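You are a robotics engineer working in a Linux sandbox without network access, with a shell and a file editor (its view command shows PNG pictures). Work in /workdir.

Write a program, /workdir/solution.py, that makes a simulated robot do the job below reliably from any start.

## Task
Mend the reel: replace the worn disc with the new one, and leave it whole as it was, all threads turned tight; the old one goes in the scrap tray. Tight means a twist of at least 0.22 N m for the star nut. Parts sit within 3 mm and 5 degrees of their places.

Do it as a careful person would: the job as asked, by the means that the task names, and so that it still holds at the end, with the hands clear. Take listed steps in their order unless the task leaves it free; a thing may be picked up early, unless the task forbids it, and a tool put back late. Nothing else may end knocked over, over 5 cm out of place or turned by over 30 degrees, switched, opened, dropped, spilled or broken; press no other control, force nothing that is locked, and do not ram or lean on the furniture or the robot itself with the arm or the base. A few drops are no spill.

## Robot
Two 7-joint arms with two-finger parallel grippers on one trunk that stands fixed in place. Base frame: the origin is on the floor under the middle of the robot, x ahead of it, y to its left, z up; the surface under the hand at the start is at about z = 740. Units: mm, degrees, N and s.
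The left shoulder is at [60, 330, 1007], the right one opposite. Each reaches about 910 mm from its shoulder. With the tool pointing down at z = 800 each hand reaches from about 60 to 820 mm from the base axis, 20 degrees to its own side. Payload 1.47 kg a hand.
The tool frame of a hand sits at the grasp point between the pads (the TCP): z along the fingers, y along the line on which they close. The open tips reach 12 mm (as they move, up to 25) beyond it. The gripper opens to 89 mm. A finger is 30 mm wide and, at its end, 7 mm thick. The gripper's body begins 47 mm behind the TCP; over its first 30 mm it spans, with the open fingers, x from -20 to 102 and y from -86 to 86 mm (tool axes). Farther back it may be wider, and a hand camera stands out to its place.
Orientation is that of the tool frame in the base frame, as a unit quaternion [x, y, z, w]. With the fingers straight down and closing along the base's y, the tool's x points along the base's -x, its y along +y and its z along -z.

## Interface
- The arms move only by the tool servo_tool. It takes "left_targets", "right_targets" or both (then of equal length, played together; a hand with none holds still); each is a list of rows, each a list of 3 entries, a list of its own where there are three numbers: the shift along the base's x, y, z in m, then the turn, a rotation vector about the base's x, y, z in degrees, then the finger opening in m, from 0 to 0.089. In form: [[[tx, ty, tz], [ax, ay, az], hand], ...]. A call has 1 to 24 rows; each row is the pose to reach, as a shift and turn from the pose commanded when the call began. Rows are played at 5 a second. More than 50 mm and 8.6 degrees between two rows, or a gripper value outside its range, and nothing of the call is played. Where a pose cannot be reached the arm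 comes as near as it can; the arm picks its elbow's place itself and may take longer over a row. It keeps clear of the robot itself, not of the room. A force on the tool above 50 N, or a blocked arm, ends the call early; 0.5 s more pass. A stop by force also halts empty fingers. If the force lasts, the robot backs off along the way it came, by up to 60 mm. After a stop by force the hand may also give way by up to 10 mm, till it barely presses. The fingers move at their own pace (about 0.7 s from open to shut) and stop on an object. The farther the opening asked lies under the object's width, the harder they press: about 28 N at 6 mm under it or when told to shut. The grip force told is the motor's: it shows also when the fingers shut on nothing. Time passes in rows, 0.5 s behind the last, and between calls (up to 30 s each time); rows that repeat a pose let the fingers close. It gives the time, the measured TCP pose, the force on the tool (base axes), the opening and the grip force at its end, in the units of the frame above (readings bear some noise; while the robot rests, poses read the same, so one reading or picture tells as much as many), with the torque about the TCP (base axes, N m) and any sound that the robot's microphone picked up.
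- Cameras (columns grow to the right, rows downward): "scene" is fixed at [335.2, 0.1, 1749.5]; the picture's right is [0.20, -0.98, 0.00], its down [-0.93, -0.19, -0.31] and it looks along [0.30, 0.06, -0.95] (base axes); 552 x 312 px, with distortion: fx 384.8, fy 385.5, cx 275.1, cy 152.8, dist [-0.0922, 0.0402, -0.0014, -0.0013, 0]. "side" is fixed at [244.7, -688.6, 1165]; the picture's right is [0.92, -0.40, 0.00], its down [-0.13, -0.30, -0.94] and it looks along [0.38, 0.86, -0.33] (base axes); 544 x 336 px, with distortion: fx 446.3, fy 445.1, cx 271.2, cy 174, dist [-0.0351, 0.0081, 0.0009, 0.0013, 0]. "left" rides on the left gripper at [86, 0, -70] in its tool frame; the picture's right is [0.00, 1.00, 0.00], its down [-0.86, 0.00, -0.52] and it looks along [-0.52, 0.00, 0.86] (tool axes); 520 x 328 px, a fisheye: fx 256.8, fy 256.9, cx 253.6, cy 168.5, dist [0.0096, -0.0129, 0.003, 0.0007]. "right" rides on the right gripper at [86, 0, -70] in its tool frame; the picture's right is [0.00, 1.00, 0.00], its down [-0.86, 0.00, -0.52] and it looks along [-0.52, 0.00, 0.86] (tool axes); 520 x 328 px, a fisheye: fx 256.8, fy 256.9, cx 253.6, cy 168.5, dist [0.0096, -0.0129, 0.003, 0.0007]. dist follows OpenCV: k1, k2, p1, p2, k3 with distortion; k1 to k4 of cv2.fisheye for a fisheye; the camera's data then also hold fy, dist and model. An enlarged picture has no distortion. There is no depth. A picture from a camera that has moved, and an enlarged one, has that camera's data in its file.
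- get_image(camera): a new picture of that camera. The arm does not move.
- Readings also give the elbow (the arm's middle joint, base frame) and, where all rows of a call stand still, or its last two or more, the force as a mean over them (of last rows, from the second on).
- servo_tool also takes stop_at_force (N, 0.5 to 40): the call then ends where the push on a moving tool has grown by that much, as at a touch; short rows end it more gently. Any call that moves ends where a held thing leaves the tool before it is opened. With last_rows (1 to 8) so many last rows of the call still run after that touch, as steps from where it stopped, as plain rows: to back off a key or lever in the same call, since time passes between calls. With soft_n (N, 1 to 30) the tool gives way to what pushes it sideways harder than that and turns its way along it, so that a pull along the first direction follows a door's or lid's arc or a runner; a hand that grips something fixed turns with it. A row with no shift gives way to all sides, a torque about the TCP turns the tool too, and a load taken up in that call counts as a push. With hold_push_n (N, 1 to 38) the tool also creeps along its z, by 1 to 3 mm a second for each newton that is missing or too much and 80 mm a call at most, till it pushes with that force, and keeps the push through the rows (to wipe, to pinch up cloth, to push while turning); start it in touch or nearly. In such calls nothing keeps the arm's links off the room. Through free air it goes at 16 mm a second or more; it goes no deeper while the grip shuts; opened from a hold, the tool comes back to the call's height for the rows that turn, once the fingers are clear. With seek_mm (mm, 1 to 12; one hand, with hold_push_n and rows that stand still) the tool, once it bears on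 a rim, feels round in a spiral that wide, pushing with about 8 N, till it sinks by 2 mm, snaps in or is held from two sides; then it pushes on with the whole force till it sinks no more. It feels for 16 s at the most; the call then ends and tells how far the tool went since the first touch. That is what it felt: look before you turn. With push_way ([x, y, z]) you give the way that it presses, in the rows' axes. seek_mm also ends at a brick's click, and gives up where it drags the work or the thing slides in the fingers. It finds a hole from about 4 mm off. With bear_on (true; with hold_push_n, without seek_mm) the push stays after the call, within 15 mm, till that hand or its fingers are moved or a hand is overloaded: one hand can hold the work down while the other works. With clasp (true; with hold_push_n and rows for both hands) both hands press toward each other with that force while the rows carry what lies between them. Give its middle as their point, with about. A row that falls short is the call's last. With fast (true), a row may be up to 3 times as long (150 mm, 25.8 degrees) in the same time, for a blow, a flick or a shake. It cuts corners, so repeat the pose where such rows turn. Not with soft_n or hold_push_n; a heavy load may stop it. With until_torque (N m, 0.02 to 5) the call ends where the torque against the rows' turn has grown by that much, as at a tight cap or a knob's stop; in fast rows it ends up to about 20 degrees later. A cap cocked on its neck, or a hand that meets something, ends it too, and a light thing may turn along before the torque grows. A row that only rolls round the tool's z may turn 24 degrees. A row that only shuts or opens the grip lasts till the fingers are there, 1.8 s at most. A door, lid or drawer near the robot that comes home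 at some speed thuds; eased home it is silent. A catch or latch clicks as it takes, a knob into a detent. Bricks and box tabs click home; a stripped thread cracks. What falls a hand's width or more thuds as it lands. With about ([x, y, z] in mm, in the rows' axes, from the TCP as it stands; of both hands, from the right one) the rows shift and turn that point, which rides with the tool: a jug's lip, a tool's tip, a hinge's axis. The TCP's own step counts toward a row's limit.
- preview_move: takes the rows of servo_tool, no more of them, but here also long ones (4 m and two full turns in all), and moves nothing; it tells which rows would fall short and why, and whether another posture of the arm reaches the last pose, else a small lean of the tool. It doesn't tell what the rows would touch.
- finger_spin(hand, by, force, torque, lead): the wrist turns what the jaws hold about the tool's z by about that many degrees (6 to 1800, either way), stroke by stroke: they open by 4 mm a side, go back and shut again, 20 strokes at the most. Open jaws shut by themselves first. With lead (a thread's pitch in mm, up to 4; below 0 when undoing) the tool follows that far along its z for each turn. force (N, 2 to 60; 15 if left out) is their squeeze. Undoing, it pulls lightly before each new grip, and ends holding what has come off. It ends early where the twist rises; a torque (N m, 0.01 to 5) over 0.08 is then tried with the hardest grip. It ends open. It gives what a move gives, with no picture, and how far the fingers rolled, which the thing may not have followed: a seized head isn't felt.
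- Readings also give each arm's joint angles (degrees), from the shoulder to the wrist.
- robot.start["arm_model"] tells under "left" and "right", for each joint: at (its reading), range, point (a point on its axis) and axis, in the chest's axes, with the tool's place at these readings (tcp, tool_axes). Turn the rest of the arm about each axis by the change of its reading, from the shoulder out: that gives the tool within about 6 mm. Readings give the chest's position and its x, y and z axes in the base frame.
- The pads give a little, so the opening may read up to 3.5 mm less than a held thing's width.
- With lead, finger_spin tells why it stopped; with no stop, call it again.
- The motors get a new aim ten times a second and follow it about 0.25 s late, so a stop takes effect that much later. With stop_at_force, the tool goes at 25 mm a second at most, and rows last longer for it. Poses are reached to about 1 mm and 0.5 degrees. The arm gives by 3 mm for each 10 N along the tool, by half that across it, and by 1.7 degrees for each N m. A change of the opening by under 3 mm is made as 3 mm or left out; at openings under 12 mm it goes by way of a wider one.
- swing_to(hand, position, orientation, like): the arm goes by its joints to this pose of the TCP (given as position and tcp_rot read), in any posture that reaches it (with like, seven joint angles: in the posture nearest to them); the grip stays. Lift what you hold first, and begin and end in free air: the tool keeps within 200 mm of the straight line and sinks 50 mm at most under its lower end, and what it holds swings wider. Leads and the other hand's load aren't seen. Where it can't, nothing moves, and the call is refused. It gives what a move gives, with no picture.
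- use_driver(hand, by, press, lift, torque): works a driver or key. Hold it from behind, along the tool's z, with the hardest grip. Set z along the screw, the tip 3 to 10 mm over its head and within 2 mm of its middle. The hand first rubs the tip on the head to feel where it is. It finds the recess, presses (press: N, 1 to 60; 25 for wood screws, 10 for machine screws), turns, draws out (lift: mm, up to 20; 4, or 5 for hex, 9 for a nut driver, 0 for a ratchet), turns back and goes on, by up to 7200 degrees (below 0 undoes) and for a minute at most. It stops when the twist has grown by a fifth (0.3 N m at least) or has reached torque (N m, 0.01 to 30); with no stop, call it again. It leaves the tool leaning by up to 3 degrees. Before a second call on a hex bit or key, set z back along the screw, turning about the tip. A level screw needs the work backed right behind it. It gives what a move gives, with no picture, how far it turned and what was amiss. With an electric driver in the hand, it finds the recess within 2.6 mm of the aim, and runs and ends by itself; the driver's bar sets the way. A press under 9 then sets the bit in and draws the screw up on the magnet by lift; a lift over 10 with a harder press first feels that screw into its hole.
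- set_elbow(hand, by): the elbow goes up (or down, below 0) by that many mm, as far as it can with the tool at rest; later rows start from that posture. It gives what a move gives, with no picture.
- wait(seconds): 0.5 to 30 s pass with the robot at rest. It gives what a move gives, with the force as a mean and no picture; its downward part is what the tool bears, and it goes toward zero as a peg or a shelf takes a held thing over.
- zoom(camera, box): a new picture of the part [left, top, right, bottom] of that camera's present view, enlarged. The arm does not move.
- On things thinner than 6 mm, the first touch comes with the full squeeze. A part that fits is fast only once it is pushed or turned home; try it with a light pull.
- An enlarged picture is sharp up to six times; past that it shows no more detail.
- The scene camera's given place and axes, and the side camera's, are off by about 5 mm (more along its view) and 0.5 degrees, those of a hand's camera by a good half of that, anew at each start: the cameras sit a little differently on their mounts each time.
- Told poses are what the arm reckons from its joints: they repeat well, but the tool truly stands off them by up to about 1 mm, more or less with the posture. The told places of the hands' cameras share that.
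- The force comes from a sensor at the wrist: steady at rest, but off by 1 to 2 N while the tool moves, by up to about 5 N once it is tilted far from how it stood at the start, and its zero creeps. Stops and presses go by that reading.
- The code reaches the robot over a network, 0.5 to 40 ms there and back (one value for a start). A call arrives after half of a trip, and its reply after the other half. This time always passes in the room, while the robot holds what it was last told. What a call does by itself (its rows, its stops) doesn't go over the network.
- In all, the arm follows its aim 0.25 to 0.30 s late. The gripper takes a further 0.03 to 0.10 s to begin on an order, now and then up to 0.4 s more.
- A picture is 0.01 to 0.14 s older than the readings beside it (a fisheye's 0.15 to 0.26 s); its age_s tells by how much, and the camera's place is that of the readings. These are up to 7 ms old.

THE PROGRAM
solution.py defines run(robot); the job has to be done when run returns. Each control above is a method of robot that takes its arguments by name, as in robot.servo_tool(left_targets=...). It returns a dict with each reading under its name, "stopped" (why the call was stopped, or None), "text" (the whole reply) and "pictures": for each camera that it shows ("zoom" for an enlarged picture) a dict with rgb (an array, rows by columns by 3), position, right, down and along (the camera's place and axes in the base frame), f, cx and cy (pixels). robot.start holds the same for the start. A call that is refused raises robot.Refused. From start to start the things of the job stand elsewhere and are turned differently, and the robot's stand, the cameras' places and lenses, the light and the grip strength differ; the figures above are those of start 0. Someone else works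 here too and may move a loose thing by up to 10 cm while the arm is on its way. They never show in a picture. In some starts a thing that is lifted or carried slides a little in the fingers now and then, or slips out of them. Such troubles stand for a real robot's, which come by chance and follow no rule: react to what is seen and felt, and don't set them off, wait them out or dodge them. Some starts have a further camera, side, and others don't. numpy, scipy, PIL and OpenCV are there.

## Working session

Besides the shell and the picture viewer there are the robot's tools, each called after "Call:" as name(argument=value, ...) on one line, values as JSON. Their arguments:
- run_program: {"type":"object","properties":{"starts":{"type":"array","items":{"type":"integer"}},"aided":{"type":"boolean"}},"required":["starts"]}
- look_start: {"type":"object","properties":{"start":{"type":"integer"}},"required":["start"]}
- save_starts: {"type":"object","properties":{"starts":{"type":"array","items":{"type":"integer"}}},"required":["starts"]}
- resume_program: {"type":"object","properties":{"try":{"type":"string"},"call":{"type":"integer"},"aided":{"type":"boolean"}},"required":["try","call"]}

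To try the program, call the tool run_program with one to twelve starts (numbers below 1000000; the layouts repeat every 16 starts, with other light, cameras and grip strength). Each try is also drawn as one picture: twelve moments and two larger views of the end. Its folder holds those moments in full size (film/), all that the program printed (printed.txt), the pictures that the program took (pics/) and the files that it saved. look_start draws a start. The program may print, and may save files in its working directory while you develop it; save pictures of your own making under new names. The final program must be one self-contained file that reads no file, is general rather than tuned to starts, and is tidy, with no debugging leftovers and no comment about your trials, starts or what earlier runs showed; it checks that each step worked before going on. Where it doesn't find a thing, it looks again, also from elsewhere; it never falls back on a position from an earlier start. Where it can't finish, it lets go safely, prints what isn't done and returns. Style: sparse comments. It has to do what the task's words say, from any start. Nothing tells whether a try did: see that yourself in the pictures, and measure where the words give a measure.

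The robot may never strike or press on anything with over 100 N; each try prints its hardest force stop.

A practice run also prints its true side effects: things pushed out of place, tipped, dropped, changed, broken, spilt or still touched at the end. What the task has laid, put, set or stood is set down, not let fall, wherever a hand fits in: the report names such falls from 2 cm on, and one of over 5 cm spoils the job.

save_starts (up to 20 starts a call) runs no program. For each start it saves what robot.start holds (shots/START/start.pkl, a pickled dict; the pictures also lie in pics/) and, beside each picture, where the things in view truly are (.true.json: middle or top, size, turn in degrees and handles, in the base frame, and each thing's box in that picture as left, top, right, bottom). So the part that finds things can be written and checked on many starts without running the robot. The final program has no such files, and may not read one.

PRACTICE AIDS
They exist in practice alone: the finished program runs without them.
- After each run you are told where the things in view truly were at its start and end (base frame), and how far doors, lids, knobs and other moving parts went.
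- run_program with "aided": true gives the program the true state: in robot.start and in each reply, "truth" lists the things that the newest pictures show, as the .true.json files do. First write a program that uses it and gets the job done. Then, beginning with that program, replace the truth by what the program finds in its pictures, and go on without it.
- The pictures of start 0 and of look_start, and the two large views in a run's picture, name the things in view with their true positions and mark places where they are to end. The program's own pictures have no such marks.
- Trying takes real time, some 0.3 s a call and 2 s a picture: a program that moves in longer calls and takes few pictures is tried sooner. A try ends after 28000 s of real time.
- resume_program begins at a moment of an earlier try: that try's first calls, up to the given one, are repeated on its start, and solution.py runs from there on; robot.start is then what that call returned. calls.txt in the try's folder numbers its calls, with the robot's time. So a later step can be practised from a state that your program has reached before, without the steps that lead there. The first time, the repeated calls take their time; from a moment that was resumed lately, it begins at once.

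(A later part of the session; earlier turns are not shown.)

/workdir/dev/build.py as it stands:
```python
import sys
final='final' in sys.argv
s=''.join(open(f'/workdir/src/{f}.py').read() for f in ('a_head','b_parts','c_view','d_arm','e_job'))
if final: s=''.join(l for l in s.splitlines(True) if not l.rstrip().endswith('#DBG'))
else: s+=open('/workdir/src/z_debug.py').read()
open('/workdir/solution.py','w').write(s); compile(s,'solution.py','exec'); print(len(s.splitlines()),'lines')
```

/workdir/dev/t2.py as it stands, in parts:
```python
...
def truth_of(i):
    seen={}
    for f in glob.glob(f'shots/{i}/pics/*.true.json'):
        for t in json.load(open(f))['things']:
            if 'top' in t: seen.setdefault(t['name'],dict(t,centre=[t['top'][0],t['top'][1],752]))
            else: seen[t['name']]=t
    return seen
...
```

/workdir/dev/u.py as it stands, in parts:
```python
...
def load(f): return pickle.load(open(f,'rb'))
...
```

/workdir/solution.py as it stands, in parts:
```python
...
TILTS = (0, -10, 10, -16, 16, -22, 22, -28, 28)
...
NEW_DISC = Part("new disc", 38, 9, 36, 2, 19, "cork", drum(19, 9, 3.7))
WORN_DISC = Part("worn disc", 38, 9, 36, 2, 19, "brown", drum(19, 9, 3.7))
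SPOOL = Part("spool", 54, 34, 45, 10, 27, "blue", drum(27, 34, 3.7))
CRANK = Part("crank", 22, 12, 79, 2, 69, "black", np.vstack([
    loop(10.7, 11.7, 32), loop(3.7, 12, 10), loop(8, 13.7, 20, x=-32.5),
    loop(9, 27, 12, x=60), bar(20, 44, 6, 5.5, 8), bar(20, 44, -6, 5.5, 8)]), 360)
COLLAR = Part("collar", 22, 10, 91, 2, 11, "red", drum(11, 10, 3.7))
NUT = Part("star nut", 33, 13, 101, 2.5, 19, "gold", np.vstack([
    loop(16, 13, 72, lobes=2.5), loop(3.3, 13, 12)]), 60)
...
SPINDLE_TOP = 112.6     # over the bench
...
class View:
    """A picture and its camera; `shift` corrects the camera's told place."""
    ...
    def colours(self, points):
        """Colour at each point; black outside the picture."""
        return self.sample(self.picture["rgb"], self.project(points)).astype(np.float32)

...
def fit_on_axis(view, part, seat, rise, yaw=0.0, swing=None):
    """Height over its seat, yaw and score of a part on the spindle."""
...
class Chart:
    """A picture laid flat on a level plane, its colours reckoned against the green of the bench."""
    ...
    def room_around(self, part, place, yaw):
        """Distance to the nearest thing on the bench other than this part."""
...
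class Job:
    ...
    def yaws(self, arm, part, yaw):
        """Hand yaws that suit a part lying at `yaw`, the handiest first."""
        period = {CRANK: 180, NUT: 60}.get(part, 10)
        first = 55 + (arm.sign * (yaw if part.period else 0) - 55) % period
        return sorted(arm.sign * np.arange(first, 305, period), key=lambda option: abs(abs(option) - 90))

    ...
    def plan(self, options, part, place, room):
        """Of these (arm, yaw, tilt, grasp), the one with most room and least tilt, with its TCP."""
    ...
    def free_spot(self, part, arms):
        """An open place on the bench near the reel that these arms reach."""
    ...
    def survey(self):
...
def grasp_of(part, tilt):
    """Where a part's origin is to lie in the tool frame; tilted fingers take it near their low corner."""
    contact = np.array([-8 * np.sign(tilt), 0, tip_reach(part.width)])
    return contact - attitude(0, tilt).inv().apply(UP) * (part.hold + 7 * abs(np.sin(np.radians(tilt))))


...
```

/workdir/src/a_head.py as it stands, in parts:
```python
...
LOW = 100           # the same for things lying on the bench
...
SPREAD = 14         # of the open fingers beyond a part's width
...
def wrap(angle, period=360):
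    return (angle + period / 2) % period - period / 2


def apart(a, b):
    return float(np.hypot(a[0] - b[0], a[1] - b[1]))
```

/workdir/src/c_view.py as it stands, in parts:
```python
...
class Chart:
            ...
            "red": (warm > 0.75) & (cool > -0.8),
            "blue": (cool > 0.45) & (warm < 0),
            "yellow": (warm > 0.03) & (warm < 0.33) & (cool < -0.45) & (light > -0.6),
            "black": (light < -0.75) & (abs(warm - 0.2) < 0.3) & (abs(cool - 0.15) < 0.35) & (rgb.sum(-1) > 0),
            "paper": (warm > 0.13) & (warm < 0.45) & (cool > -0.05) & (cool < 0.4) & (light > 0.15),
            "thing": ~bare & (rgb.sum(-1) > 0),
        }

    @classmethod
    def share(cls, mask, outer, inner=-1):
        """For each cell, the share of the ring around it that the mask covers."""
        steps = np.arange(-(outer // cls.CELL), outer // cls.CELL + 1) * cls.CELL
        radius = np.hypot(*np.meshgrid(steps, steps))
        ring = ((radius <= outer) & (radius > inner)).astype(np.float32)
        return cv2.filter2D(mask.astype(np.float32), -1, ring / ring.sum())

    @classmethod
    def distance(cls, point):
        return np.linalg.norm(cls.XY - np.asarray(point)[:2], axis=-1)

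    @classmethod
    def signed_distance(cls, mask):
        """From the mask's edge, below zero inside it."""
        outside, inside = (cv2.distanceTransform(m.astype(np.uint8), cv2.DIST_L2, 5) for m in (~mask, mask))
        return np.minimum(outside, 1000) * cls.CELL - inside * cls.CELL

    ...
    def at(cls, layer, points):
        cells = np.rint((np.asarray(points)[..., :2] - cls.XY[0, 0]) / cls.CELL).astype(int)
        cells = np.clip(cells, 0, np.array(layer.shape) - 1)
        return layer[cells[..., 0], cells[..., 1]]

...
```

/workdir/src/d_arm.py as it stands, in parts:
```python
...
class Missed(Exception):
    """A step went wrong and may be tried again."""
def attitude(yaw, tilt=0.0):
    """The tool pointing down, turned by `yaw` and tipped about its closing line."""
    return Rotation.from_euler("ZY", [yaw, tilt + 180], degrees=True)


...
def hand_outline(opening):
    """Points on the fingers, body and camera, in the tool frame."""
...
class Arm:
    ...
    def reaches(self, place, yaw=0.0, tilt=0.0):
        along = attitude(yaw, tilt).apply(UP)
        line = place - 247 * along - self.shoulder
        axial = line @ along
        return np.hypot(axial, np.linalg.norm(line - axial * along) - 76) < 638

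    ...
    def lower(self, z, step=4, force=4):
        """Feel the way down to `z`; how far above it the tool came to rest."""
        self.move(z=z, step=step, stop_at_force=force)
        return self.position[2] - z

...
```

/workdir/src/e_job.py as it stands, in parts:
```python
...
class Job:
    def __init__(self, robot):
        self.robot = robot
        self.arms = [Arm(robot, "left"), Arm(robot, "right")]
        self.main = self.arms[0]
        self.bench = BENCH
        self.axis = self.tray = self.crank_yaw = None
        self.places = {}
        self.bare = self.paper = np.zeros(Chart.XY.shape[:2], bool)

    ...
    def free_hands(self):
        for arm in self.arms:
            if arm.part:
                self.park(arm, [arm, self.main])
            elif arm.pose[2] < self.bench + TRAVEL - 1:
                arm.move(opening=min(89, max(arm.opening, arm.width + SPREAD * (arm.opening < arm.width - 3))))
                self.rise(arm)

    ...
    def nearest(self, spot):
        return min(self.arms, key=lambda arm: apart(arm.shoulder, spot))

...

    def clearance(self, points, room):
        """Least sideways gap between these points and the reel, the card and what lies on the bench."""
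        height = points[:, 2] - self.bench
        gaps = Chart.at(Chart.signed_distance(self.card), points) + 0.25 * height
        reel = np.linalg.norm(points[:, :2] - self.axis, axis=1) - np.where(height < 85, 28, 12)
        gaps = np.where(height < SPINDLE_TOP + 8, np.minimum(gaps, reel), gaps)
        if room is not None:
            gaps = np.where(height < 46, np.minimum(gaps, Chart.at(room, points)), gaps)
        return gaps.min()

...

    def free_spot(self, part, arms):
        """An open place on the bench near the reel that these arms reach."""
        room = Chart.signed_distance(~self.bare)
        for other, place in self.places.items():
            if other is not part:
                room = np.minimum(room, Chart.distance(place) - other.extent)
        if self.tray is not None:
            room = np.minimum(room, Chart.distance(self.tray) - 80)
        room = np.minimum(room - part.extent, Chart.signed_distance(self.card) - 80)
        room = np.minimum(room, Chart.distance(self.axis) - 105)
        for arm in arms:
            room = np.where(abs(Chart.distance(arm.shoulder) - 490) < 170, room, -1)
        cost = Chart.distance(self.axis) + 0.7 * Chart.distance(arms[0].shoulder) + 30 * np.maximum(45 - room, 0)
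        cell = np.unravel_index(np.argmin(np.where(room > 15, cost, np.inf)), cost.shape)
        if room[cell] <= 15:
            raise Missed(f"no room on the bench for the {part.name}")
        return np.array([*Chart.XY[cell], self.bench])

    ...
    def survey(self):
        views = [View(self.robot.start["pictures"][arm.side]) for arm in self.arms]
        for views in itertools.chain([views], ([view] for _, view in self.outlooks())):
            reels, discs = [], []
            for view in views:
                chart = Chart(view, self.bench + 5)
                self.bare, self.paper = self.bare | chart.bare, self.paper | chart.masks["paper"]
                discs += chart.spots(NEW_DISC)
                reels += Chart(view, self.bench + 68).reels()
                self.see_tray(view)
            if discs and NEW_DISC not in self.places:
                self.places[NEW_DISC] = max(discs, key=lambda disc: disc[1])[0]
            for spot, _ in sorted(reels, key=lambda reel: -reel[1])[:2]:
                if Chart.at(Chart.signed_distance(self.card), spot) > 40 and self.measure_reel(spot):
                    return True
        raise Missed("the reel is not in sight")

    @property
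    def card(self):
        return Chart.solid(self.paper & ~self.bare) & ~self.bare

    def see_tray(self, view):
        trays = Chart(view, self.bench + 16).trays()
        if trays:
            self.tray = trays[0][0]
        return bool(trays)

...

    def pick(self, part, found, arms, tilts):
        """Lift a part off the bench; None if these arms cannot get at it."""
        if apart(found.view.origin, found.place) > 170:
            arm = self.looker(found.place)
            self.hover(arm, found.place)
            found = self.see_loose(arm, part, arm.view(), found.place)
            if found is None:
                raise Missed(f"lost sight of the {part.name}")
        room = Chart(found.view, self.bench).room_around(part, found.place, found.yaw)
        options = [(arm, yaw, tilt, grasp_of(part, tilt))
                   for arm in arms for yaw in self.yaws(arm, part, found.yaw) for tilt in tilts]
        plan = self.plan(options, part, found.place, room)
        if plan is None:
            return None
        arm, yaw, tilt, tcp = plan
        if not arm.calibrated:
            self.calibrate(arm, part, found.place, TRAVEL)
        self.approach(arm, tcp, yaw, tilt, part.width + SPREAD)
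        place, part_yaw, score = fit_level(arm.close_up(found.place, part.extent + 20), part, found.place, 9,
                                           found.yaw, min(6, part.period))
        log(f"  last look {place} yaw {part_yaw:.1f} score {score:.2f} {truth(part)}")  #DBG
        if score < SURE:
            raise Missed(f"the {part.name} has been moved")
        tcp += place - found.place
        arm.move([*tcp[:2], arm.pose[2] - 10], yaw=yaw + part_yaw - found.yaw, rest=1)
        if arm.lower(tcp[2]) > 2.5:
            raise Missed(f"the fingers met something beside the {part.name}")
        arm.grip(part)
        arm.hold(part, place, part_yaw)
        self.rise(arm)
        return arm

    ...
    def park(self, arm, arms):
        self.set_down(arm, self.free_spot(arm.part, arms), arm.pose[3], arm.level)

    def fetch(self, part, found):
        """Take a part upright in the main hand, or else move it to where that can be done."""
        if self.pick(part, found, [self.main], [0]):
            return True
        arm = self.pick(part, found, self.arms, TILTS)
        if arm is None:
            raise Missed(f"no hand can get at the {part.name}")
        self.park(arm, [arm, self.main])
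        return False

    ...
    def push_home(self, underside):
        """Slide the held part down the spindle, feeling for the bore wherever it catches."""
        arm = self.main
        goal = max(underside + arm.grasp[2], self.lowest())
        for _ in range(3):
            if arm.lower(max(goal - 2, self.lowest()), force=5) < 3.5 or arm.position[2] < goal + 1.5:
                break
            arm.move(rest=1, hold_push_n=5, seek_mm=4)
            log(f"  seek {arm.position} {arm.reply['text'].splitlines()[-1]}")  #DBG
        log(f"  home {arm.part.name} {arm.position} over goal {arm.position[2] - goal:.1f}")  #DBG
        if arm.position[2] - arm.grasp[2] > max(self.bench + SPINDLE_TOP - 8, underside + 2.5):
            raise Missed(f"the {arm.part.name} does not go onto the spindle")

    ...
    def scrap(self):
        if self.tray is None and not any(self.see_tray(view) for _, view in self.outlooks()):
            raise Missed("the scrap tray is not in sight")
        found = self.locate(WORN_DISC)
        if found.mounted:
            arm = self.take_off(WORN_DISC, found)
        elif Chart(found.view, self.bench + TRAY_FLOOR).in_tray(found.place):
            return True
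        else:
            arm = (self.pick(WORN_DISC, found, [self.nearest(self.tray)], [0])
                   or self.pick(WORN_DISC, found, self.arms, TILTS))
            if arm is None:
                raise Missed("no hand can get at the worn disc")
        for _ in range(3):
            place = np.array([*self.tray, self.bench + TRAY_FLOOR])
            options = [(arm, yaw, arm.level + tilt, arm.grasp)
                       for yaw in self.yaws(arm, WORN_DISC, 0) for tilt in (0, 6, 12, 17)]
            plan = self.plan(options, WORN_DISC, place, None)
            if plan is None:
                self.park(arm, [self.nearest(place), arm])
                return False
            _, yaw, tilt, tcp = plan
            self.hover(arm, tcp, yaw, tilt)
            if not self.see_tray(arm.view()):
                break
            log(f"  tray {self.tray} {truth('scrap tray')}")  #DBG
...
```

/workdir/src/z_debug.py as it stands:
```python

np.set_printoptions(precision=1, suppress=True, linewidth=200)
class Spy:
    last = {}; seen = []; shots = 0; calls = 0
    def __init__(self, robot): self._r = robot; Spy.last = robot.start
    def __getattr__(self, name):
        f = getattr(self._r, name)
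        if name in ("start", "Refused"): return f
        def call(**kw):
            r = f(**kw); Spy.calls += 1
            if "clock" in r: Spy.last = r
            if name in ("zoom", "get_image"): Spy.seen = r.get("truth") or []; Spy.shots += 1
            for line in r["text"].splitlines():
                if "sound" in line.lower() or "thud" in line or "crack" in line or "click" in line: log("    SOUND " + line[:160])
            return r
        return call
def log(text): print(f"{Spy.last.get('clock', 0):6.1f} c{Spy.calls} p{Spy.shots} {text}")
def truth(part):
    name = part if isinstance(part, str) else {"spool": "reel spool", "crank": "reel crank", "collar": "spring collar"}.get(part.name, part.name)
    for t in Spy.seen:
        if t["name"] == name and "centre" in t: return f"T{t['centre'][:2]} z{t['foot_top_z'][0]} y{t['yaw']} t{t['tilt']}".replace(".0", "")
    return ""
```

```bash
cd /workdir; cat > dev/t5.py <<'E'
from t2 import *
exec(open('solution.py').read())
for f in sorted(glob.glob('runs/006_start14/z*stack*pkl')+glob.glob('runs/006_start14/z*seat*pkl')+glob.glob('runs/006_start14/z*bare*pkl')+glob.glob('runs/006_start14/z*cal*pkl')):
    d=load(f); R=Rotation.from_quat(d['q']); v=View(d['pic'],R.apply([2.3,-0.7,1.5])); o=[]
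    t=time.time()
    for part in (NUT,COLLAR,CRANK,SPOOL,WORN_DISC):
        h,y,s=fit_on_axis(v,part,np.array([640,200,740.+part.seat]),SPINDLE_TOP-part.seat); o.append(f'{part.name[:5]} {h:.1f} {y:.0f} {s:.2f}')
    print(f[17:27],d['p'],' | '.join(o),round(time.time()-t,1))
class Fake:
    Refused=ValueError
    def __init__(s,i): s.start=load(f'shots/{i}/start.pkl')
ims=[]
for i in range(16):
    T=truth_of(i); job=Job(Fake(i)); job.measure_reel=lambda spot: True
    job.survey(); job.axis=np.array(T['star nut']['centre'][:2]); job.crank_yaw=-90
    im=Chart.XY[...,0]*0; v=View(job.robot.start['pictures']['right'])
    im=v.colours(np.dstack([Chart.XY,np.full(Chart.XY.shape[:2],745.)])).astype(np.uint8)
    im[job.card]=(255,0,255); im[~job.bare&~job.card]//=2
    t=time.time()
    for part in (NUT,COLLAR,CRANK,SPOOL,WORN_DISC):
        p=job.free_spot(part,[job.main] if part is not WORN_DISC else job.arms[::-1]); job.places[part]=p
        cv2.circle(im,(int((p[1]+620)/2),int((p[0]-200)/2)),int(part.extent/2),(255,255,0) if part is WORN_DISC else (0,0,255),2)
    t1=time.time()-t
    place=np.array([*T['new disc']['centre'][:2],740.]); room=Chart(v,740).room_around(NEW_DISC,place,0)
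    print(i,'tray',job.tray,'disc',job.places[NEW_DISC]-place[:2],round(t1,2),job.arms[0].pose,job.arms[1].pose)
    t=time.time()
    for arms,tilts in (([job.main],[0]),(job.arms,TILTS)):
        if job.plan([(a,y,tl,grasp_of(NEW_DISC,tl)) for a in arms for y in job.yaws(a,NEW_DISC,0) for tl in tilts],NEW_DISC,place,room): break
    print('   drop',job.plan([(job.main,y,tl,grasp_of(NEW_DISC,0)) for y in job.yaws(job.main,NEW_DISC,0) for tl in (0,6,12,17)],NEW_DISC,np.array([*job.tray,744]),None) is not None,round(time.time()-t,1))
    ims.append(cv2.resize(im[::-1,::-1],None,fx=.62,fy=.62,interpolation=cv2.INTER_AREA))
Image.fromarray(np.vstack([np.hstack(ims[k:k+4]) for k in range(0,16,4)])).save('v.png')
E
python3 dev/t5.py
```

```text
z001_cal.p [640.4 200.1 929.5] star  -3.9 -30 0.85 | colla 21.8 0 0.24 | crank 31.5 81 0.20 | spool -3.5 0 0.23 | worn  65.0 0 0.28 0.7
z002_cal.p [640.4 200.2 929.9] star  -2.9 -30 0.79 | colla 22.0 0 0.19 | crank 32.5 73 0.12 | spool -2.9 0 0.39 | worn  66.1 0 0.16 0.4
z003_cal.p [640.3 200.1 930.2] star  0.5 30 0.61 | colla 1.5 0 0.13 | crank -0.4 -91 0.21 | spool 6.0 0 0.20 | worn  4.7 0 0.15 0.6
z004_cal.p [640.1 199.8 930. ] star  -2.7 -30 0.84 | colla 22.5 0 0.19 | crank 32.3 -100 0.18 | spool -3.7 0 0.39 | worn  17.2 0 0.23 0.7
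z008_stack [640.6 200.4 929.9] star  8.0 -7 0.16 | colla -1.9 0 0.69 | crank -3.7 -90 0.38 | spool -2.2 0 0.48 | worn  43.2 0 0.24 0.5
z009_seat_ [639.7 199.9 857.4] star  5.6 5 0.13 | colla -3.0 0 0.59 | crank 7.2 78 0.31 | spool -1.7 0 0.30 | worn  61.5 0 0.13 0.6
z012_stack [640.3 199.8 929.7] star  16.1 8 0.10 | colla -5.6 0 0.19 | crank -2.5 -90 0.50 | spool -3.0 0 0.50 | worn  39.1 0 0.23 0.6
z013_seat_ [640.  199.9 845.8] star  11.8 -12 0.10 | colla 12.8 0 0.09 | crank -2.2 -89 0.44 | spool -1.7 0 0.23 | worn  15.3 0 0.09 0.6
z016_stack [640.3 199.8 929.9] star  17.9 30 0.10 | colla -1.7 0 0.15 | crank 9.6 179 0.11 | spool -2.0 0 0.64 | worn  40.5 0 0.18 0.4
z017_seat_ [639.8 200.  816.8] star  -6.4 -33 0.03 | colla -1.2 0 0.07 | crank 8.8 73 0.11 | spool -2.7 0 0.60 | worn  19.3 0 0.14 0.5
z020_stack [640.2 200.  928.7] star  14.0 16 0.10 | colla -3.2 0 0.06 | crank 7.0 155 0.10 | spool -6.7 0 0.16 | worn  -0.9 0 0.65 0.4
z021_seat_ [640.1 200.1 805.4] star  -12.4 -60 0.00 | colla 2.6 0 0.00 | crank 9.3 -93 0.11 | spool 6.0 0 0.08 | worn  -3.6 0 0.53 0.5
z024_bare. [639.3 200.2 931.2] star  16.3 15 0.09 | colla 21.3 0 0.04 | crank 23.6 90 0.12 | spool -6.0 0 0.14 | worn  13.1 0 0.07 0.4
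z025_bare. [639.1 200.4 900.2] star  4.0 -33 0.19 | colla 26.0 0 0.12 | crank 36.8 80 0.10 | spool 14.8 0 0.09 | worn  75.7 0 0.07 0.7
z026_bare. [579.4 199.4 889.7] star  -1.1 17 0.07 | colla 12.8 0 0.13 | crank 0.6 48 0.18 | spool 10.3 0 0.11 | worn  40.0 0 0.17 0.3
0 tray [ 655.6 -155.9] disc [0. 0.] 0.26 [ 337.4  198.8 1128.5    0.    -0.1] [ 440.9 -141.3 1035.6    0.    -0. ]
   0.0 c0 p0   plan gap 21.2 left yaw 90 tilt 0
   0.0 c0 p0   plan gap 93.4 left yaw 110 tilt 17
   drop True 0.3
1 tray [ 692.9 -197.6] disc [ 1. -4.] 0.26 [ 429.4  172.5 1078.     0.    -0. ] [ 361.1 -151.  1115.3    0.    -0.1]
   0.0 c0 p0   plan gap 86.0 right yaw -90 tilt 0
   drop False 2.5
2 tray [648. -80.] disc [-2. -3.] 0.26 [ 390.   248.8 1048.6    0.    -0. ] [ 389.5  -38.8 1059.2    0.1    0.1]
   0.0 c0 p0   plan gap 28.0 left yaw 90 tilt 0
   0.0 c0 p0   plan gap 97.4 left yaw 90 tilt 6
   drop True 0.6
3 tray [ 660.5 -145.8] disc [1. 1.] 0.26 [ 358.5  157.6 1119.6    0.1    0. ] [ 374.1 -115.4 1074.8    0.1   -0. ]
   0.0 c0 p0   plan gap 32.0 left yaw 90 tilt 0
   0.0 c0 p0   plan gap 57.9 left yaw 140 tilt 12
   drop True 0.3
4 tray [ 516.1 -116.7] disc [-2.  0.] 0.26 [ 415.7  204.1 1038.1    0.1   -0.1] [ 384.4  -71.3 1060.5    0.2    0.1]
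   0.0 c0 p0   plan gap 65.9 left yaw 90 tilt 0
   0.0 c0 p0   plan gap 192.2 left yaw 90 tilt 0
   drop True 1.0
5 tray [464.9 -67.3] disc [ 1. -3.] 0.26 [ 346.2  184.4 1102.3    0.1    0. ] [ 373.4 -115.9 1085.7    0.2   -0. ]
   0.0 c0 p0   plan gap 2.0 left yaw 60 tilt 0
   0.0 c0 p0   plan gap 129.9 left yaw 90 tilt 0
   drop True 1.0
6 tray [ 653.1 -145.8] disc [-2.  2.] 0.26 [ 347.7  181.3 1142.2    0.1   -0.1] [ 380.7  -93.7 1088.1    0.    -0. ]
   0.0 c0 p0   plan gap 39.2 left yaw 90 tilt 0
   0.0 c0 p0   plan gap 60.1 left yaw 120 tilt 12
   drop True 0.3
7 tray [ 555.3 -121. ] disc [-1.  1.] 0.26 [ 393.6  243.4 1103.1    0.    -0. ] [ 379.   -98.5 1115.6    0.1   -0.1]
   0.0 c0 p0   plan gap 14.0 right yaw -170 tilt 0
   0.0 c0 p0   plan gap 142.8 left yaw 90 tilt 0
   drop True 2.6
8 tray [ 627.6 -239.1] disc [-4. -4.] 0.26 [ 353.9  167.5 1126.8    0.    -0. ] [ 369.  -129.6 1078.2    0.1   -0. ]
   0.0 c0 p0   plan gap 76.0 left yaw 90 tilt 0
   drop False 0.2
9 tray [ 573.4 -190.2] disc [-1. -2.] 0.26 [ 373.2  119.3 1136.8    0.    -0. ] [ 364.  -145.4 1124.6    0.    -0.2]
   0.0 c0 p0   plan gap 12.0 left yaw 90 tilt 0
   0.0 c0 p0   plan gap 73.4 left yaw 100 tilt 6
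   drop True 0.5
10 tray [ 687.6 -180.9] disc [-1. -3.] 0.26 [ 363.7  146.  1127.5    0.    -0. ] [ 374.9 -111.8 1124.3    0.    -0. ]
   0.0 c0 p0   plan gap 68.0 left yaw 90 tilt 0
   drop False 0.2
11 tray [613.2 -79.4] disc [ 2. -1.] 0.26 [ 396.5  240.1 1059.3    0.2   -0.1] [ 379.7  -95.6 1125.8   -0.1   -0.1]
   0.0 c0 p0   plan gap 21.1 right yaw -120 tilt 16
   0.0 c0 p0   plan gap 141.1 left yaw 90 tilt 0
   drop True 1.1
12 tray [ 587.3 -191. ] disc [-1.  0.] 0.26 [ 340.7  192.  1139.1   -0.1   -0. ] [ 364.7 -143.  1117.8   -0.1   -0. ]
   0.0 c0 p0   plan gap 10.6 left yaw 160 tilt 28
   0.0 c0 p0   plan gap 60.6 left yaw 90 tilt 12
   drop True 3.9
13 tray [ 533.5 -119.4] disc [ 0. -3.] 0.26 [ 367.4  281.6 1113.3    0.1   -0. ] [ 386.9  -60.4 1082.3    0.    -0. ]
   0.0 c0 p0   plan gap 42.8 left yaw 90 tilt 0
   0.0 c0 p0   plan gap 131.2 left yaw 90 tilt 0
   drop True 0.9
14 tray [584.  -88.1] disc [-1. -2.] 0.28 [ 388.8  250.9 1138.6    0.2   -0.1] [ 384.5  -74.8 1128.3   -0.    -0.2]
   0.0 c0 p0   plan gap 28.0 left yaw 90 tilt 0
   0.0 c0 p0   plan gap 148.8 left yaw 90 tilt 0
   drop True 1.0
15 tray [ 558.8 -143.9] disc [-3.  1.] 0.27 [ 389.3  250.4 1086.9    0.1   -0. ] [ 384.9  -69.  1120.6    0.     0.1]
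   0.0 c0 p0   plan gap 50.0 left yaw 90 tilt 0
   0.0 c0 p0   plan gap 164.4 left yaw 90 tilt 0
   drop True 0.9
```

View /workdir/v.png

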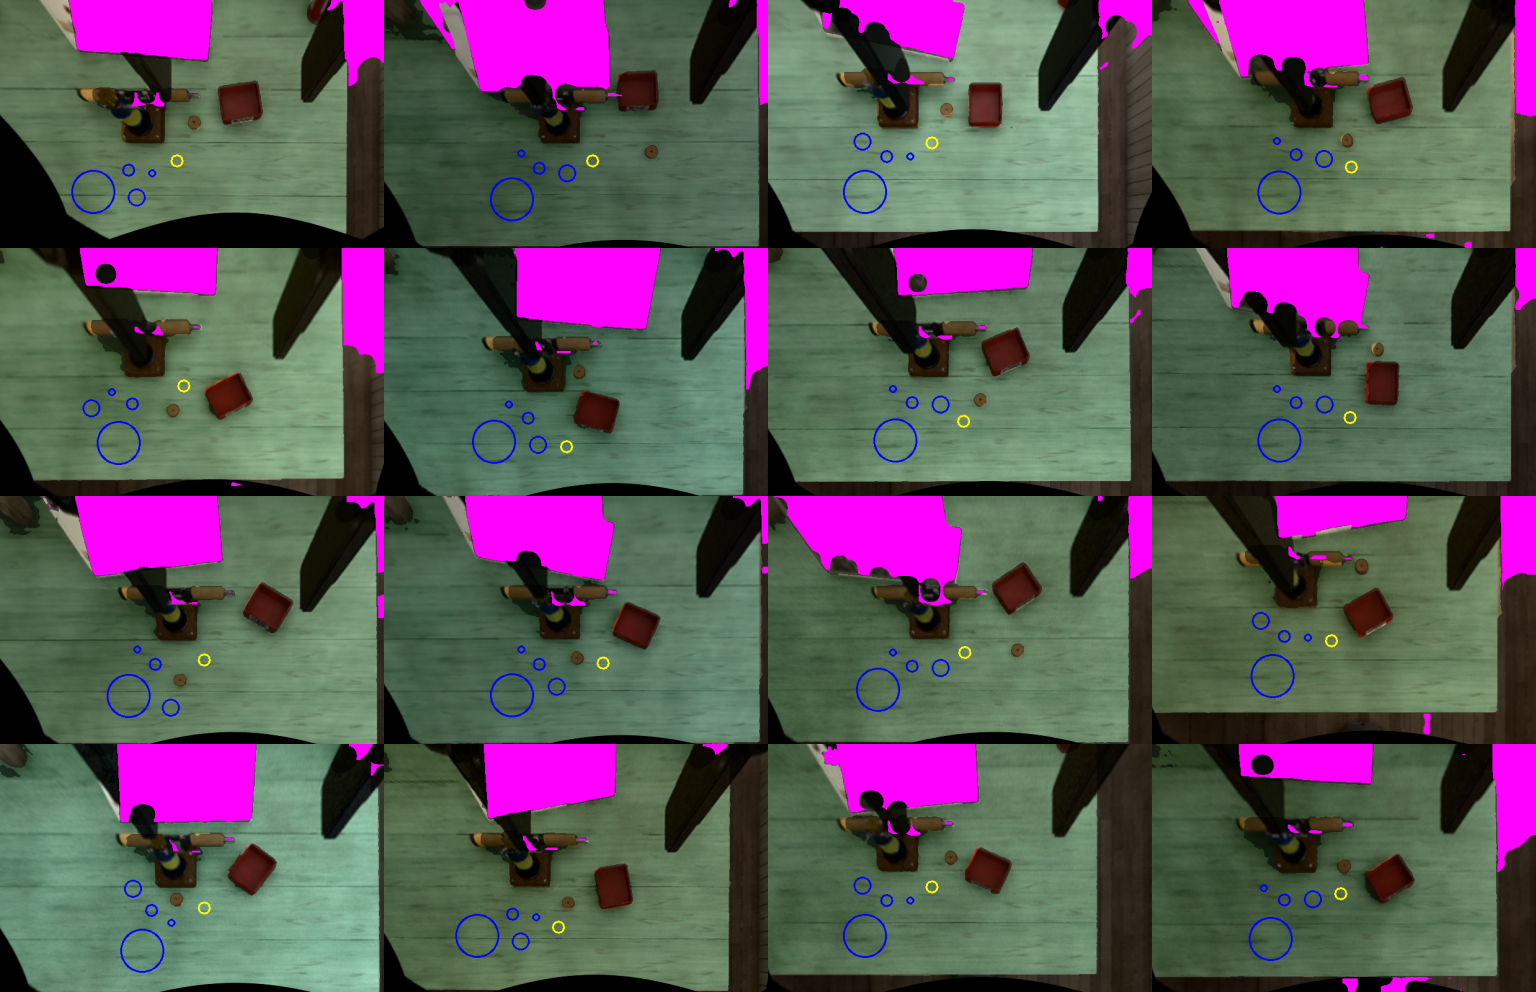

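```bash
cd /workdir; python3 - <<'E'
import re
def sub(p,a,b):
    s=open(p).read(); assert s.count(a)==1,(a,s.count(a)); open(p,'w').write(s.replace(a,b))
def between(p,a,b,new):
    s=open(p).read(); i=s.index(a); j=s.index(b,i); open(p,'w').write(s[:i]+new+s[j:])
between('src/c_view.py','    @classmethod\n    def solid','    @classmethod\n    def at(','''    @classmethod
    def grown(cls, mask, *steps):
        for step in steps:
            mask = cls.signed_distance(mask) < step
        return mask

''')
p='src/e_job.py'
between(p,'    @property\n    def card','    def see_tray','')
sub(p,'''            if discs and NEW_DISC''','''            card = Chart.grown(Chart.share(self.paper & ~self.bare, 10) > 0.6, 30, -30) & ~self.bare
            self.card_gap = Chart.signed_distance(Chart.grown(card, -25, 25))
            if discs and NEW_DISC''')
sub(p,"Chart.at(Chart.signed_distance(self.card), spot) > 40","Chart.at(self.card_gap, spot) > 20")
sub(p,"Chart.signed_distance(self.card) - 80","self.card_gap - 80")
sub(p,"        self.axis = self.tray = self.crank_yaw = None\n        self.places = {}\n","        self.axis = self.tray = self.crank_yaw = self.card_gap = None\n        self.places = {}        # where each part was last seen or left\n        self.blocked = []       # places and yaws at which the fingers met something\n")
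between(p,'    def clearance(','    def free_spot','''    def risk(self, points, room):
        """How close these points come to things: inf at the reel or card, by degrees at low things."""
        height = points[:, 2] - self.bench
        stacked = apart(self.places[SPOOL], self.axis) < 5
        reel = np.linalg.norm(points[:, :2] - self.axis, axis=1) - np.where(height < 85, 30 if stacked else 8, 8)
        tall = min((Chart.at(self.card_gap, points) + 0.25 * height).min(), reel[height < SPINDLE_TOP + 8].min())
        if tall < 2:
            return np.inf
        gaps = Chart.at(room, points)
        return (2.5 * np.clip(8 - min(tall, gaps[height < 27].min(initial=8)), 0, 20)
                + 0.5 * np.clip(4 - gaps[height < 46].min(initial=4), 0, 20))

    def plan(self, options, part, place, room, favourite):
        """Of these (arm, yaw, tilt, grasp), the safest and plainest, as arm, yaw, tilt and TCP."""
        outline = hand_outline(part.width + SPREAD)
        best, least = None, np.inf
        for arm, yaw, tilt, grasp in options:
            rotation = attitude(yaw, tilt)
            tcp = place - rotation.apply(grasp)
            cost = abs(tilt) + abs(abs(yaw) - 90) / 30 + 15 * (arm is not favourite or tilt != 0)
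            cost += 60 * sum(apart(spot, place) < 10 and abs(wrap(yaw - tried, 180)) < 25
                             for spot, tried in self.blocked)
            if cost < least and all(arm.reaches([*tcp[:2], z], yaw, tilt) for z in (tcp[2], self.bench + LOW)):
                cost += self.risk(tcp + rotation.apply(outline), room)
                if cost < least:
                    best, least = (arm, yaw, tilt, tcp), cost
        if best: log(f"  plan cost {least:.1f} {best[0].side} yaw {best[1]:.0f} tilt {best[2]}")  #DBG
        return best

''')
sub(p,'''    def pick(self, part, found, arms, tilts):
        """Lift a part off the bench; None if these arms cannot get at it."""''','''    def pick(self, part, found, favourite):
        """Lift a part off the bench, upright in the favoured hand if that can be."""''')
sub(p,'''for arm in arms for yaw in self.yaws(arm, part, found.yaw) for tilt in tilts]
        plan = self.plan(options, part, found.place, room)
        if plan is None:
            return None
''','''for tilt in TILTS for arm in self.arms for yaw in self.yaws(arm, part, found.yaw)]
        plan = self.plan(options, part, found.place, room, favourite)
        if plan is None:
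            raise Missed(f"no hand can get at the {part.name}")
''')
sub(p,'''        if arm.lower(tcp[2]) > 2.5:
''','''        if arm.lower(tcp[2]) > 2.5:
            self.blocked.append((place, yaw))
''')
between(p,"        if self.pick(part, found, [self.main], [0]):","        self.park(arm, [arm, self.main])\n        return False",'''        arm = self.pick(part, found, self.main)
        if arm is self.main and arm.level == 0:
            return True
''')
between(p,"            arm = (self.pick(WORN_DISC","        for _ in range(3):\n            place = np.array([*self.tray","            arm = self.pick(WORN_DISC, found, self.nearest(self.tray))\n")
sub(p,"self.plan(options, WORN_DISC, place, None)","self.plan(options, WORN_DISC, place, self.card_gap, arm)")
E
python3 dev/build.py
python3 - <<'E'
s=open('/workdir/dev/t5.py').read()
s=s[:s.index('for f in sorted')]+s[s.index('class Fake'):]
a=s.index('    for arms,tilts'); b=s.index('    ims.append')
s=s[:a]+'''    job.plan([(a,y,tl,grasp_of(NEW_DISC,tl)) for tl in TILTS for a in job.arms for y in job.yaws(a,NEW_DISC,0) ],NEW_DISC,place,room,job.main)
    print('   drop',job.plan([(job.main,y,tl,grasp_of(NEW_DISC,0)) for y in job.yaws(job.main,NEW_DISC,0) for tl in (0,6,12,17)],NEW_DISC,np.array([*job.tray,744]),job.card_gap,job.main) is not None,round(time.time()-t,1))
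'''+s[b:]
s=s.replace('job.card]','job.card_gap<0]').replace('~job.card','(job.card_gap>0)').replace("job.card_gap<0]//=2","XX").replace(",job.arms[0].pose,job.arms[1].pose","")
open('/workdir/dev/t5.py','w').write(s)
E
python3 dev/t5.py | sed 's/   0.0 c0 p0//' | tr '\n' ' ' | sed 's/ \([0-9]* tray\)/\n\1/g'
```

```text
1105 lines  File "/workdir/dev/t5.py", line 12
    im[job.card_gap<0]=(255,0,255); im[~job.bare&(job.card_gap>0)_gap<0]//=2
                                       ^^^^^^^^^^^^^^^^^^^^^^^^^^^^^^^^
SyntaxError: invalid syntax. Perhaps you forgot a comma?
```

```bash
cd /workdir; sed -i 's/(job.card_gap>0)_gap<0/(job.card_gap>0)/' dev/t5.py; python3 dev/t5.py | sed 's/   0.0 c0 p0//' | tr '\n' ' ' | sed 's/ \([0-9]* tray\)/\n\1/g'; wc -l src/*
```

```text
0 tray [ 655.6 -155.9] disc [0. 0.] 0.23    plan cost 0.0 left yaw 90 tilt 0    plan cost 32.7 left yaw 110 tilt 17    drop True 0.0
1 tray [ 692.9 -197.6] disc [ 1. -4.] 0.22    plan cost 15.0 right yaw -90 tilt 0    drop False 0.0
2 tray [648. -80.] disc [-2. -3.] 0.23    plan cost 0.0 left yaw 90 tilt 0    plan cost 21.0 left yaw 90 tilt 6    drop True 0.0
3 tray [ 660.5 -145.8] disc [1. 1.] 0.23    plan cost 0.0 left yaw 90 tilt 0    plan cost 28.7 left yaw 140 tilt 12    drop True 0.0
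4 tray [ 516.1 -116.7] disc [-2.  0.] 0.22    plan cost 0.0 left yaw 90 tilt 0    plan cost 0.0 left yaw 90 tilt 0    drop True 0.0
5 tray [464.9 -67.3] disc [ 1. -3.] 0.24    plan cost 7.0 left yaw 60 tilt 0    plan cost 0.0 left yaw 90 tilt 0    drop True 0.0
6 tray [ 653.1 -145.8] disc [-2.  2.] 0.22    plan cost 0.0 left yaw 90 tilt 0    plan cost 28.0 left yaw 120 tilt 12    drop True 0.0
7 tray [ 555.3 -121. ] disc [-1.  1.] 0.22    plan cost 17.3 right yaw -160 tilt 0    plan cost 0.0 left yaw 90 tilt 0    drop True 0.0
8 tray [ 627.6 -239.1] disc [-4. -4.] 0.22    plan cost 0.0 left yaw 90 tilt 0    drop False 0.0
9 tray [ 573.4 -190.2] disc [-1. -2.] 0.22    plan cost 0.0 left yaw 90 tilt 0    plan cost 21.3 left yaw 100 tilt 6    drop True 0.0
10 tray [ 687.6 -180.9] disc [-1. -3.] 0.24    plan cost 0.0 left yaw 90 tilt 0    drop False 0.0
11 tray [613.2 -79.4] disc [ 2. -1.] 0.23    plan cost 32.0 right yaw -120 tilt 16    plan cost 0.0 left yaw 90 tilt 0    drop True 0.0
12 tray [ 587.3 -191. ] disc [-1.  0.] 0.23    plan cost 3.0 left yaw 150 tilt 0    plan cost 27.0 left yaw 90 tilt 12    drop True 0.0
13 tray [ 533.5 -119.4] disc [ 0. -3.] 0.22    plan cost 0.0 left yaw 90 tilt 0    plan cost 0.0 left yaw 90 tilt 0    drop True 0.0
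14 tray [584.  -88.1] disc [-1. -2.] 0.22    plan cost 0.0 left yaw 90 tilt 0    plan cost 0.0 left yaw 90 tilt 0    drop True 0.0
15 tray [ 558.8 -143.9] disc [-3.  1.] 0.22    plan cost 0.0 left yaw 90 tilt 0    plan cost 0.0 left yaw 90 tilt 0    drop True 0.0    44 src/a_head.py
   53 src/b_parts.py
  257 src/c_view.py
  176 src/d_arm.py
  553 src/e_job.py
   22 src/z_debug.py
 1105 total
```

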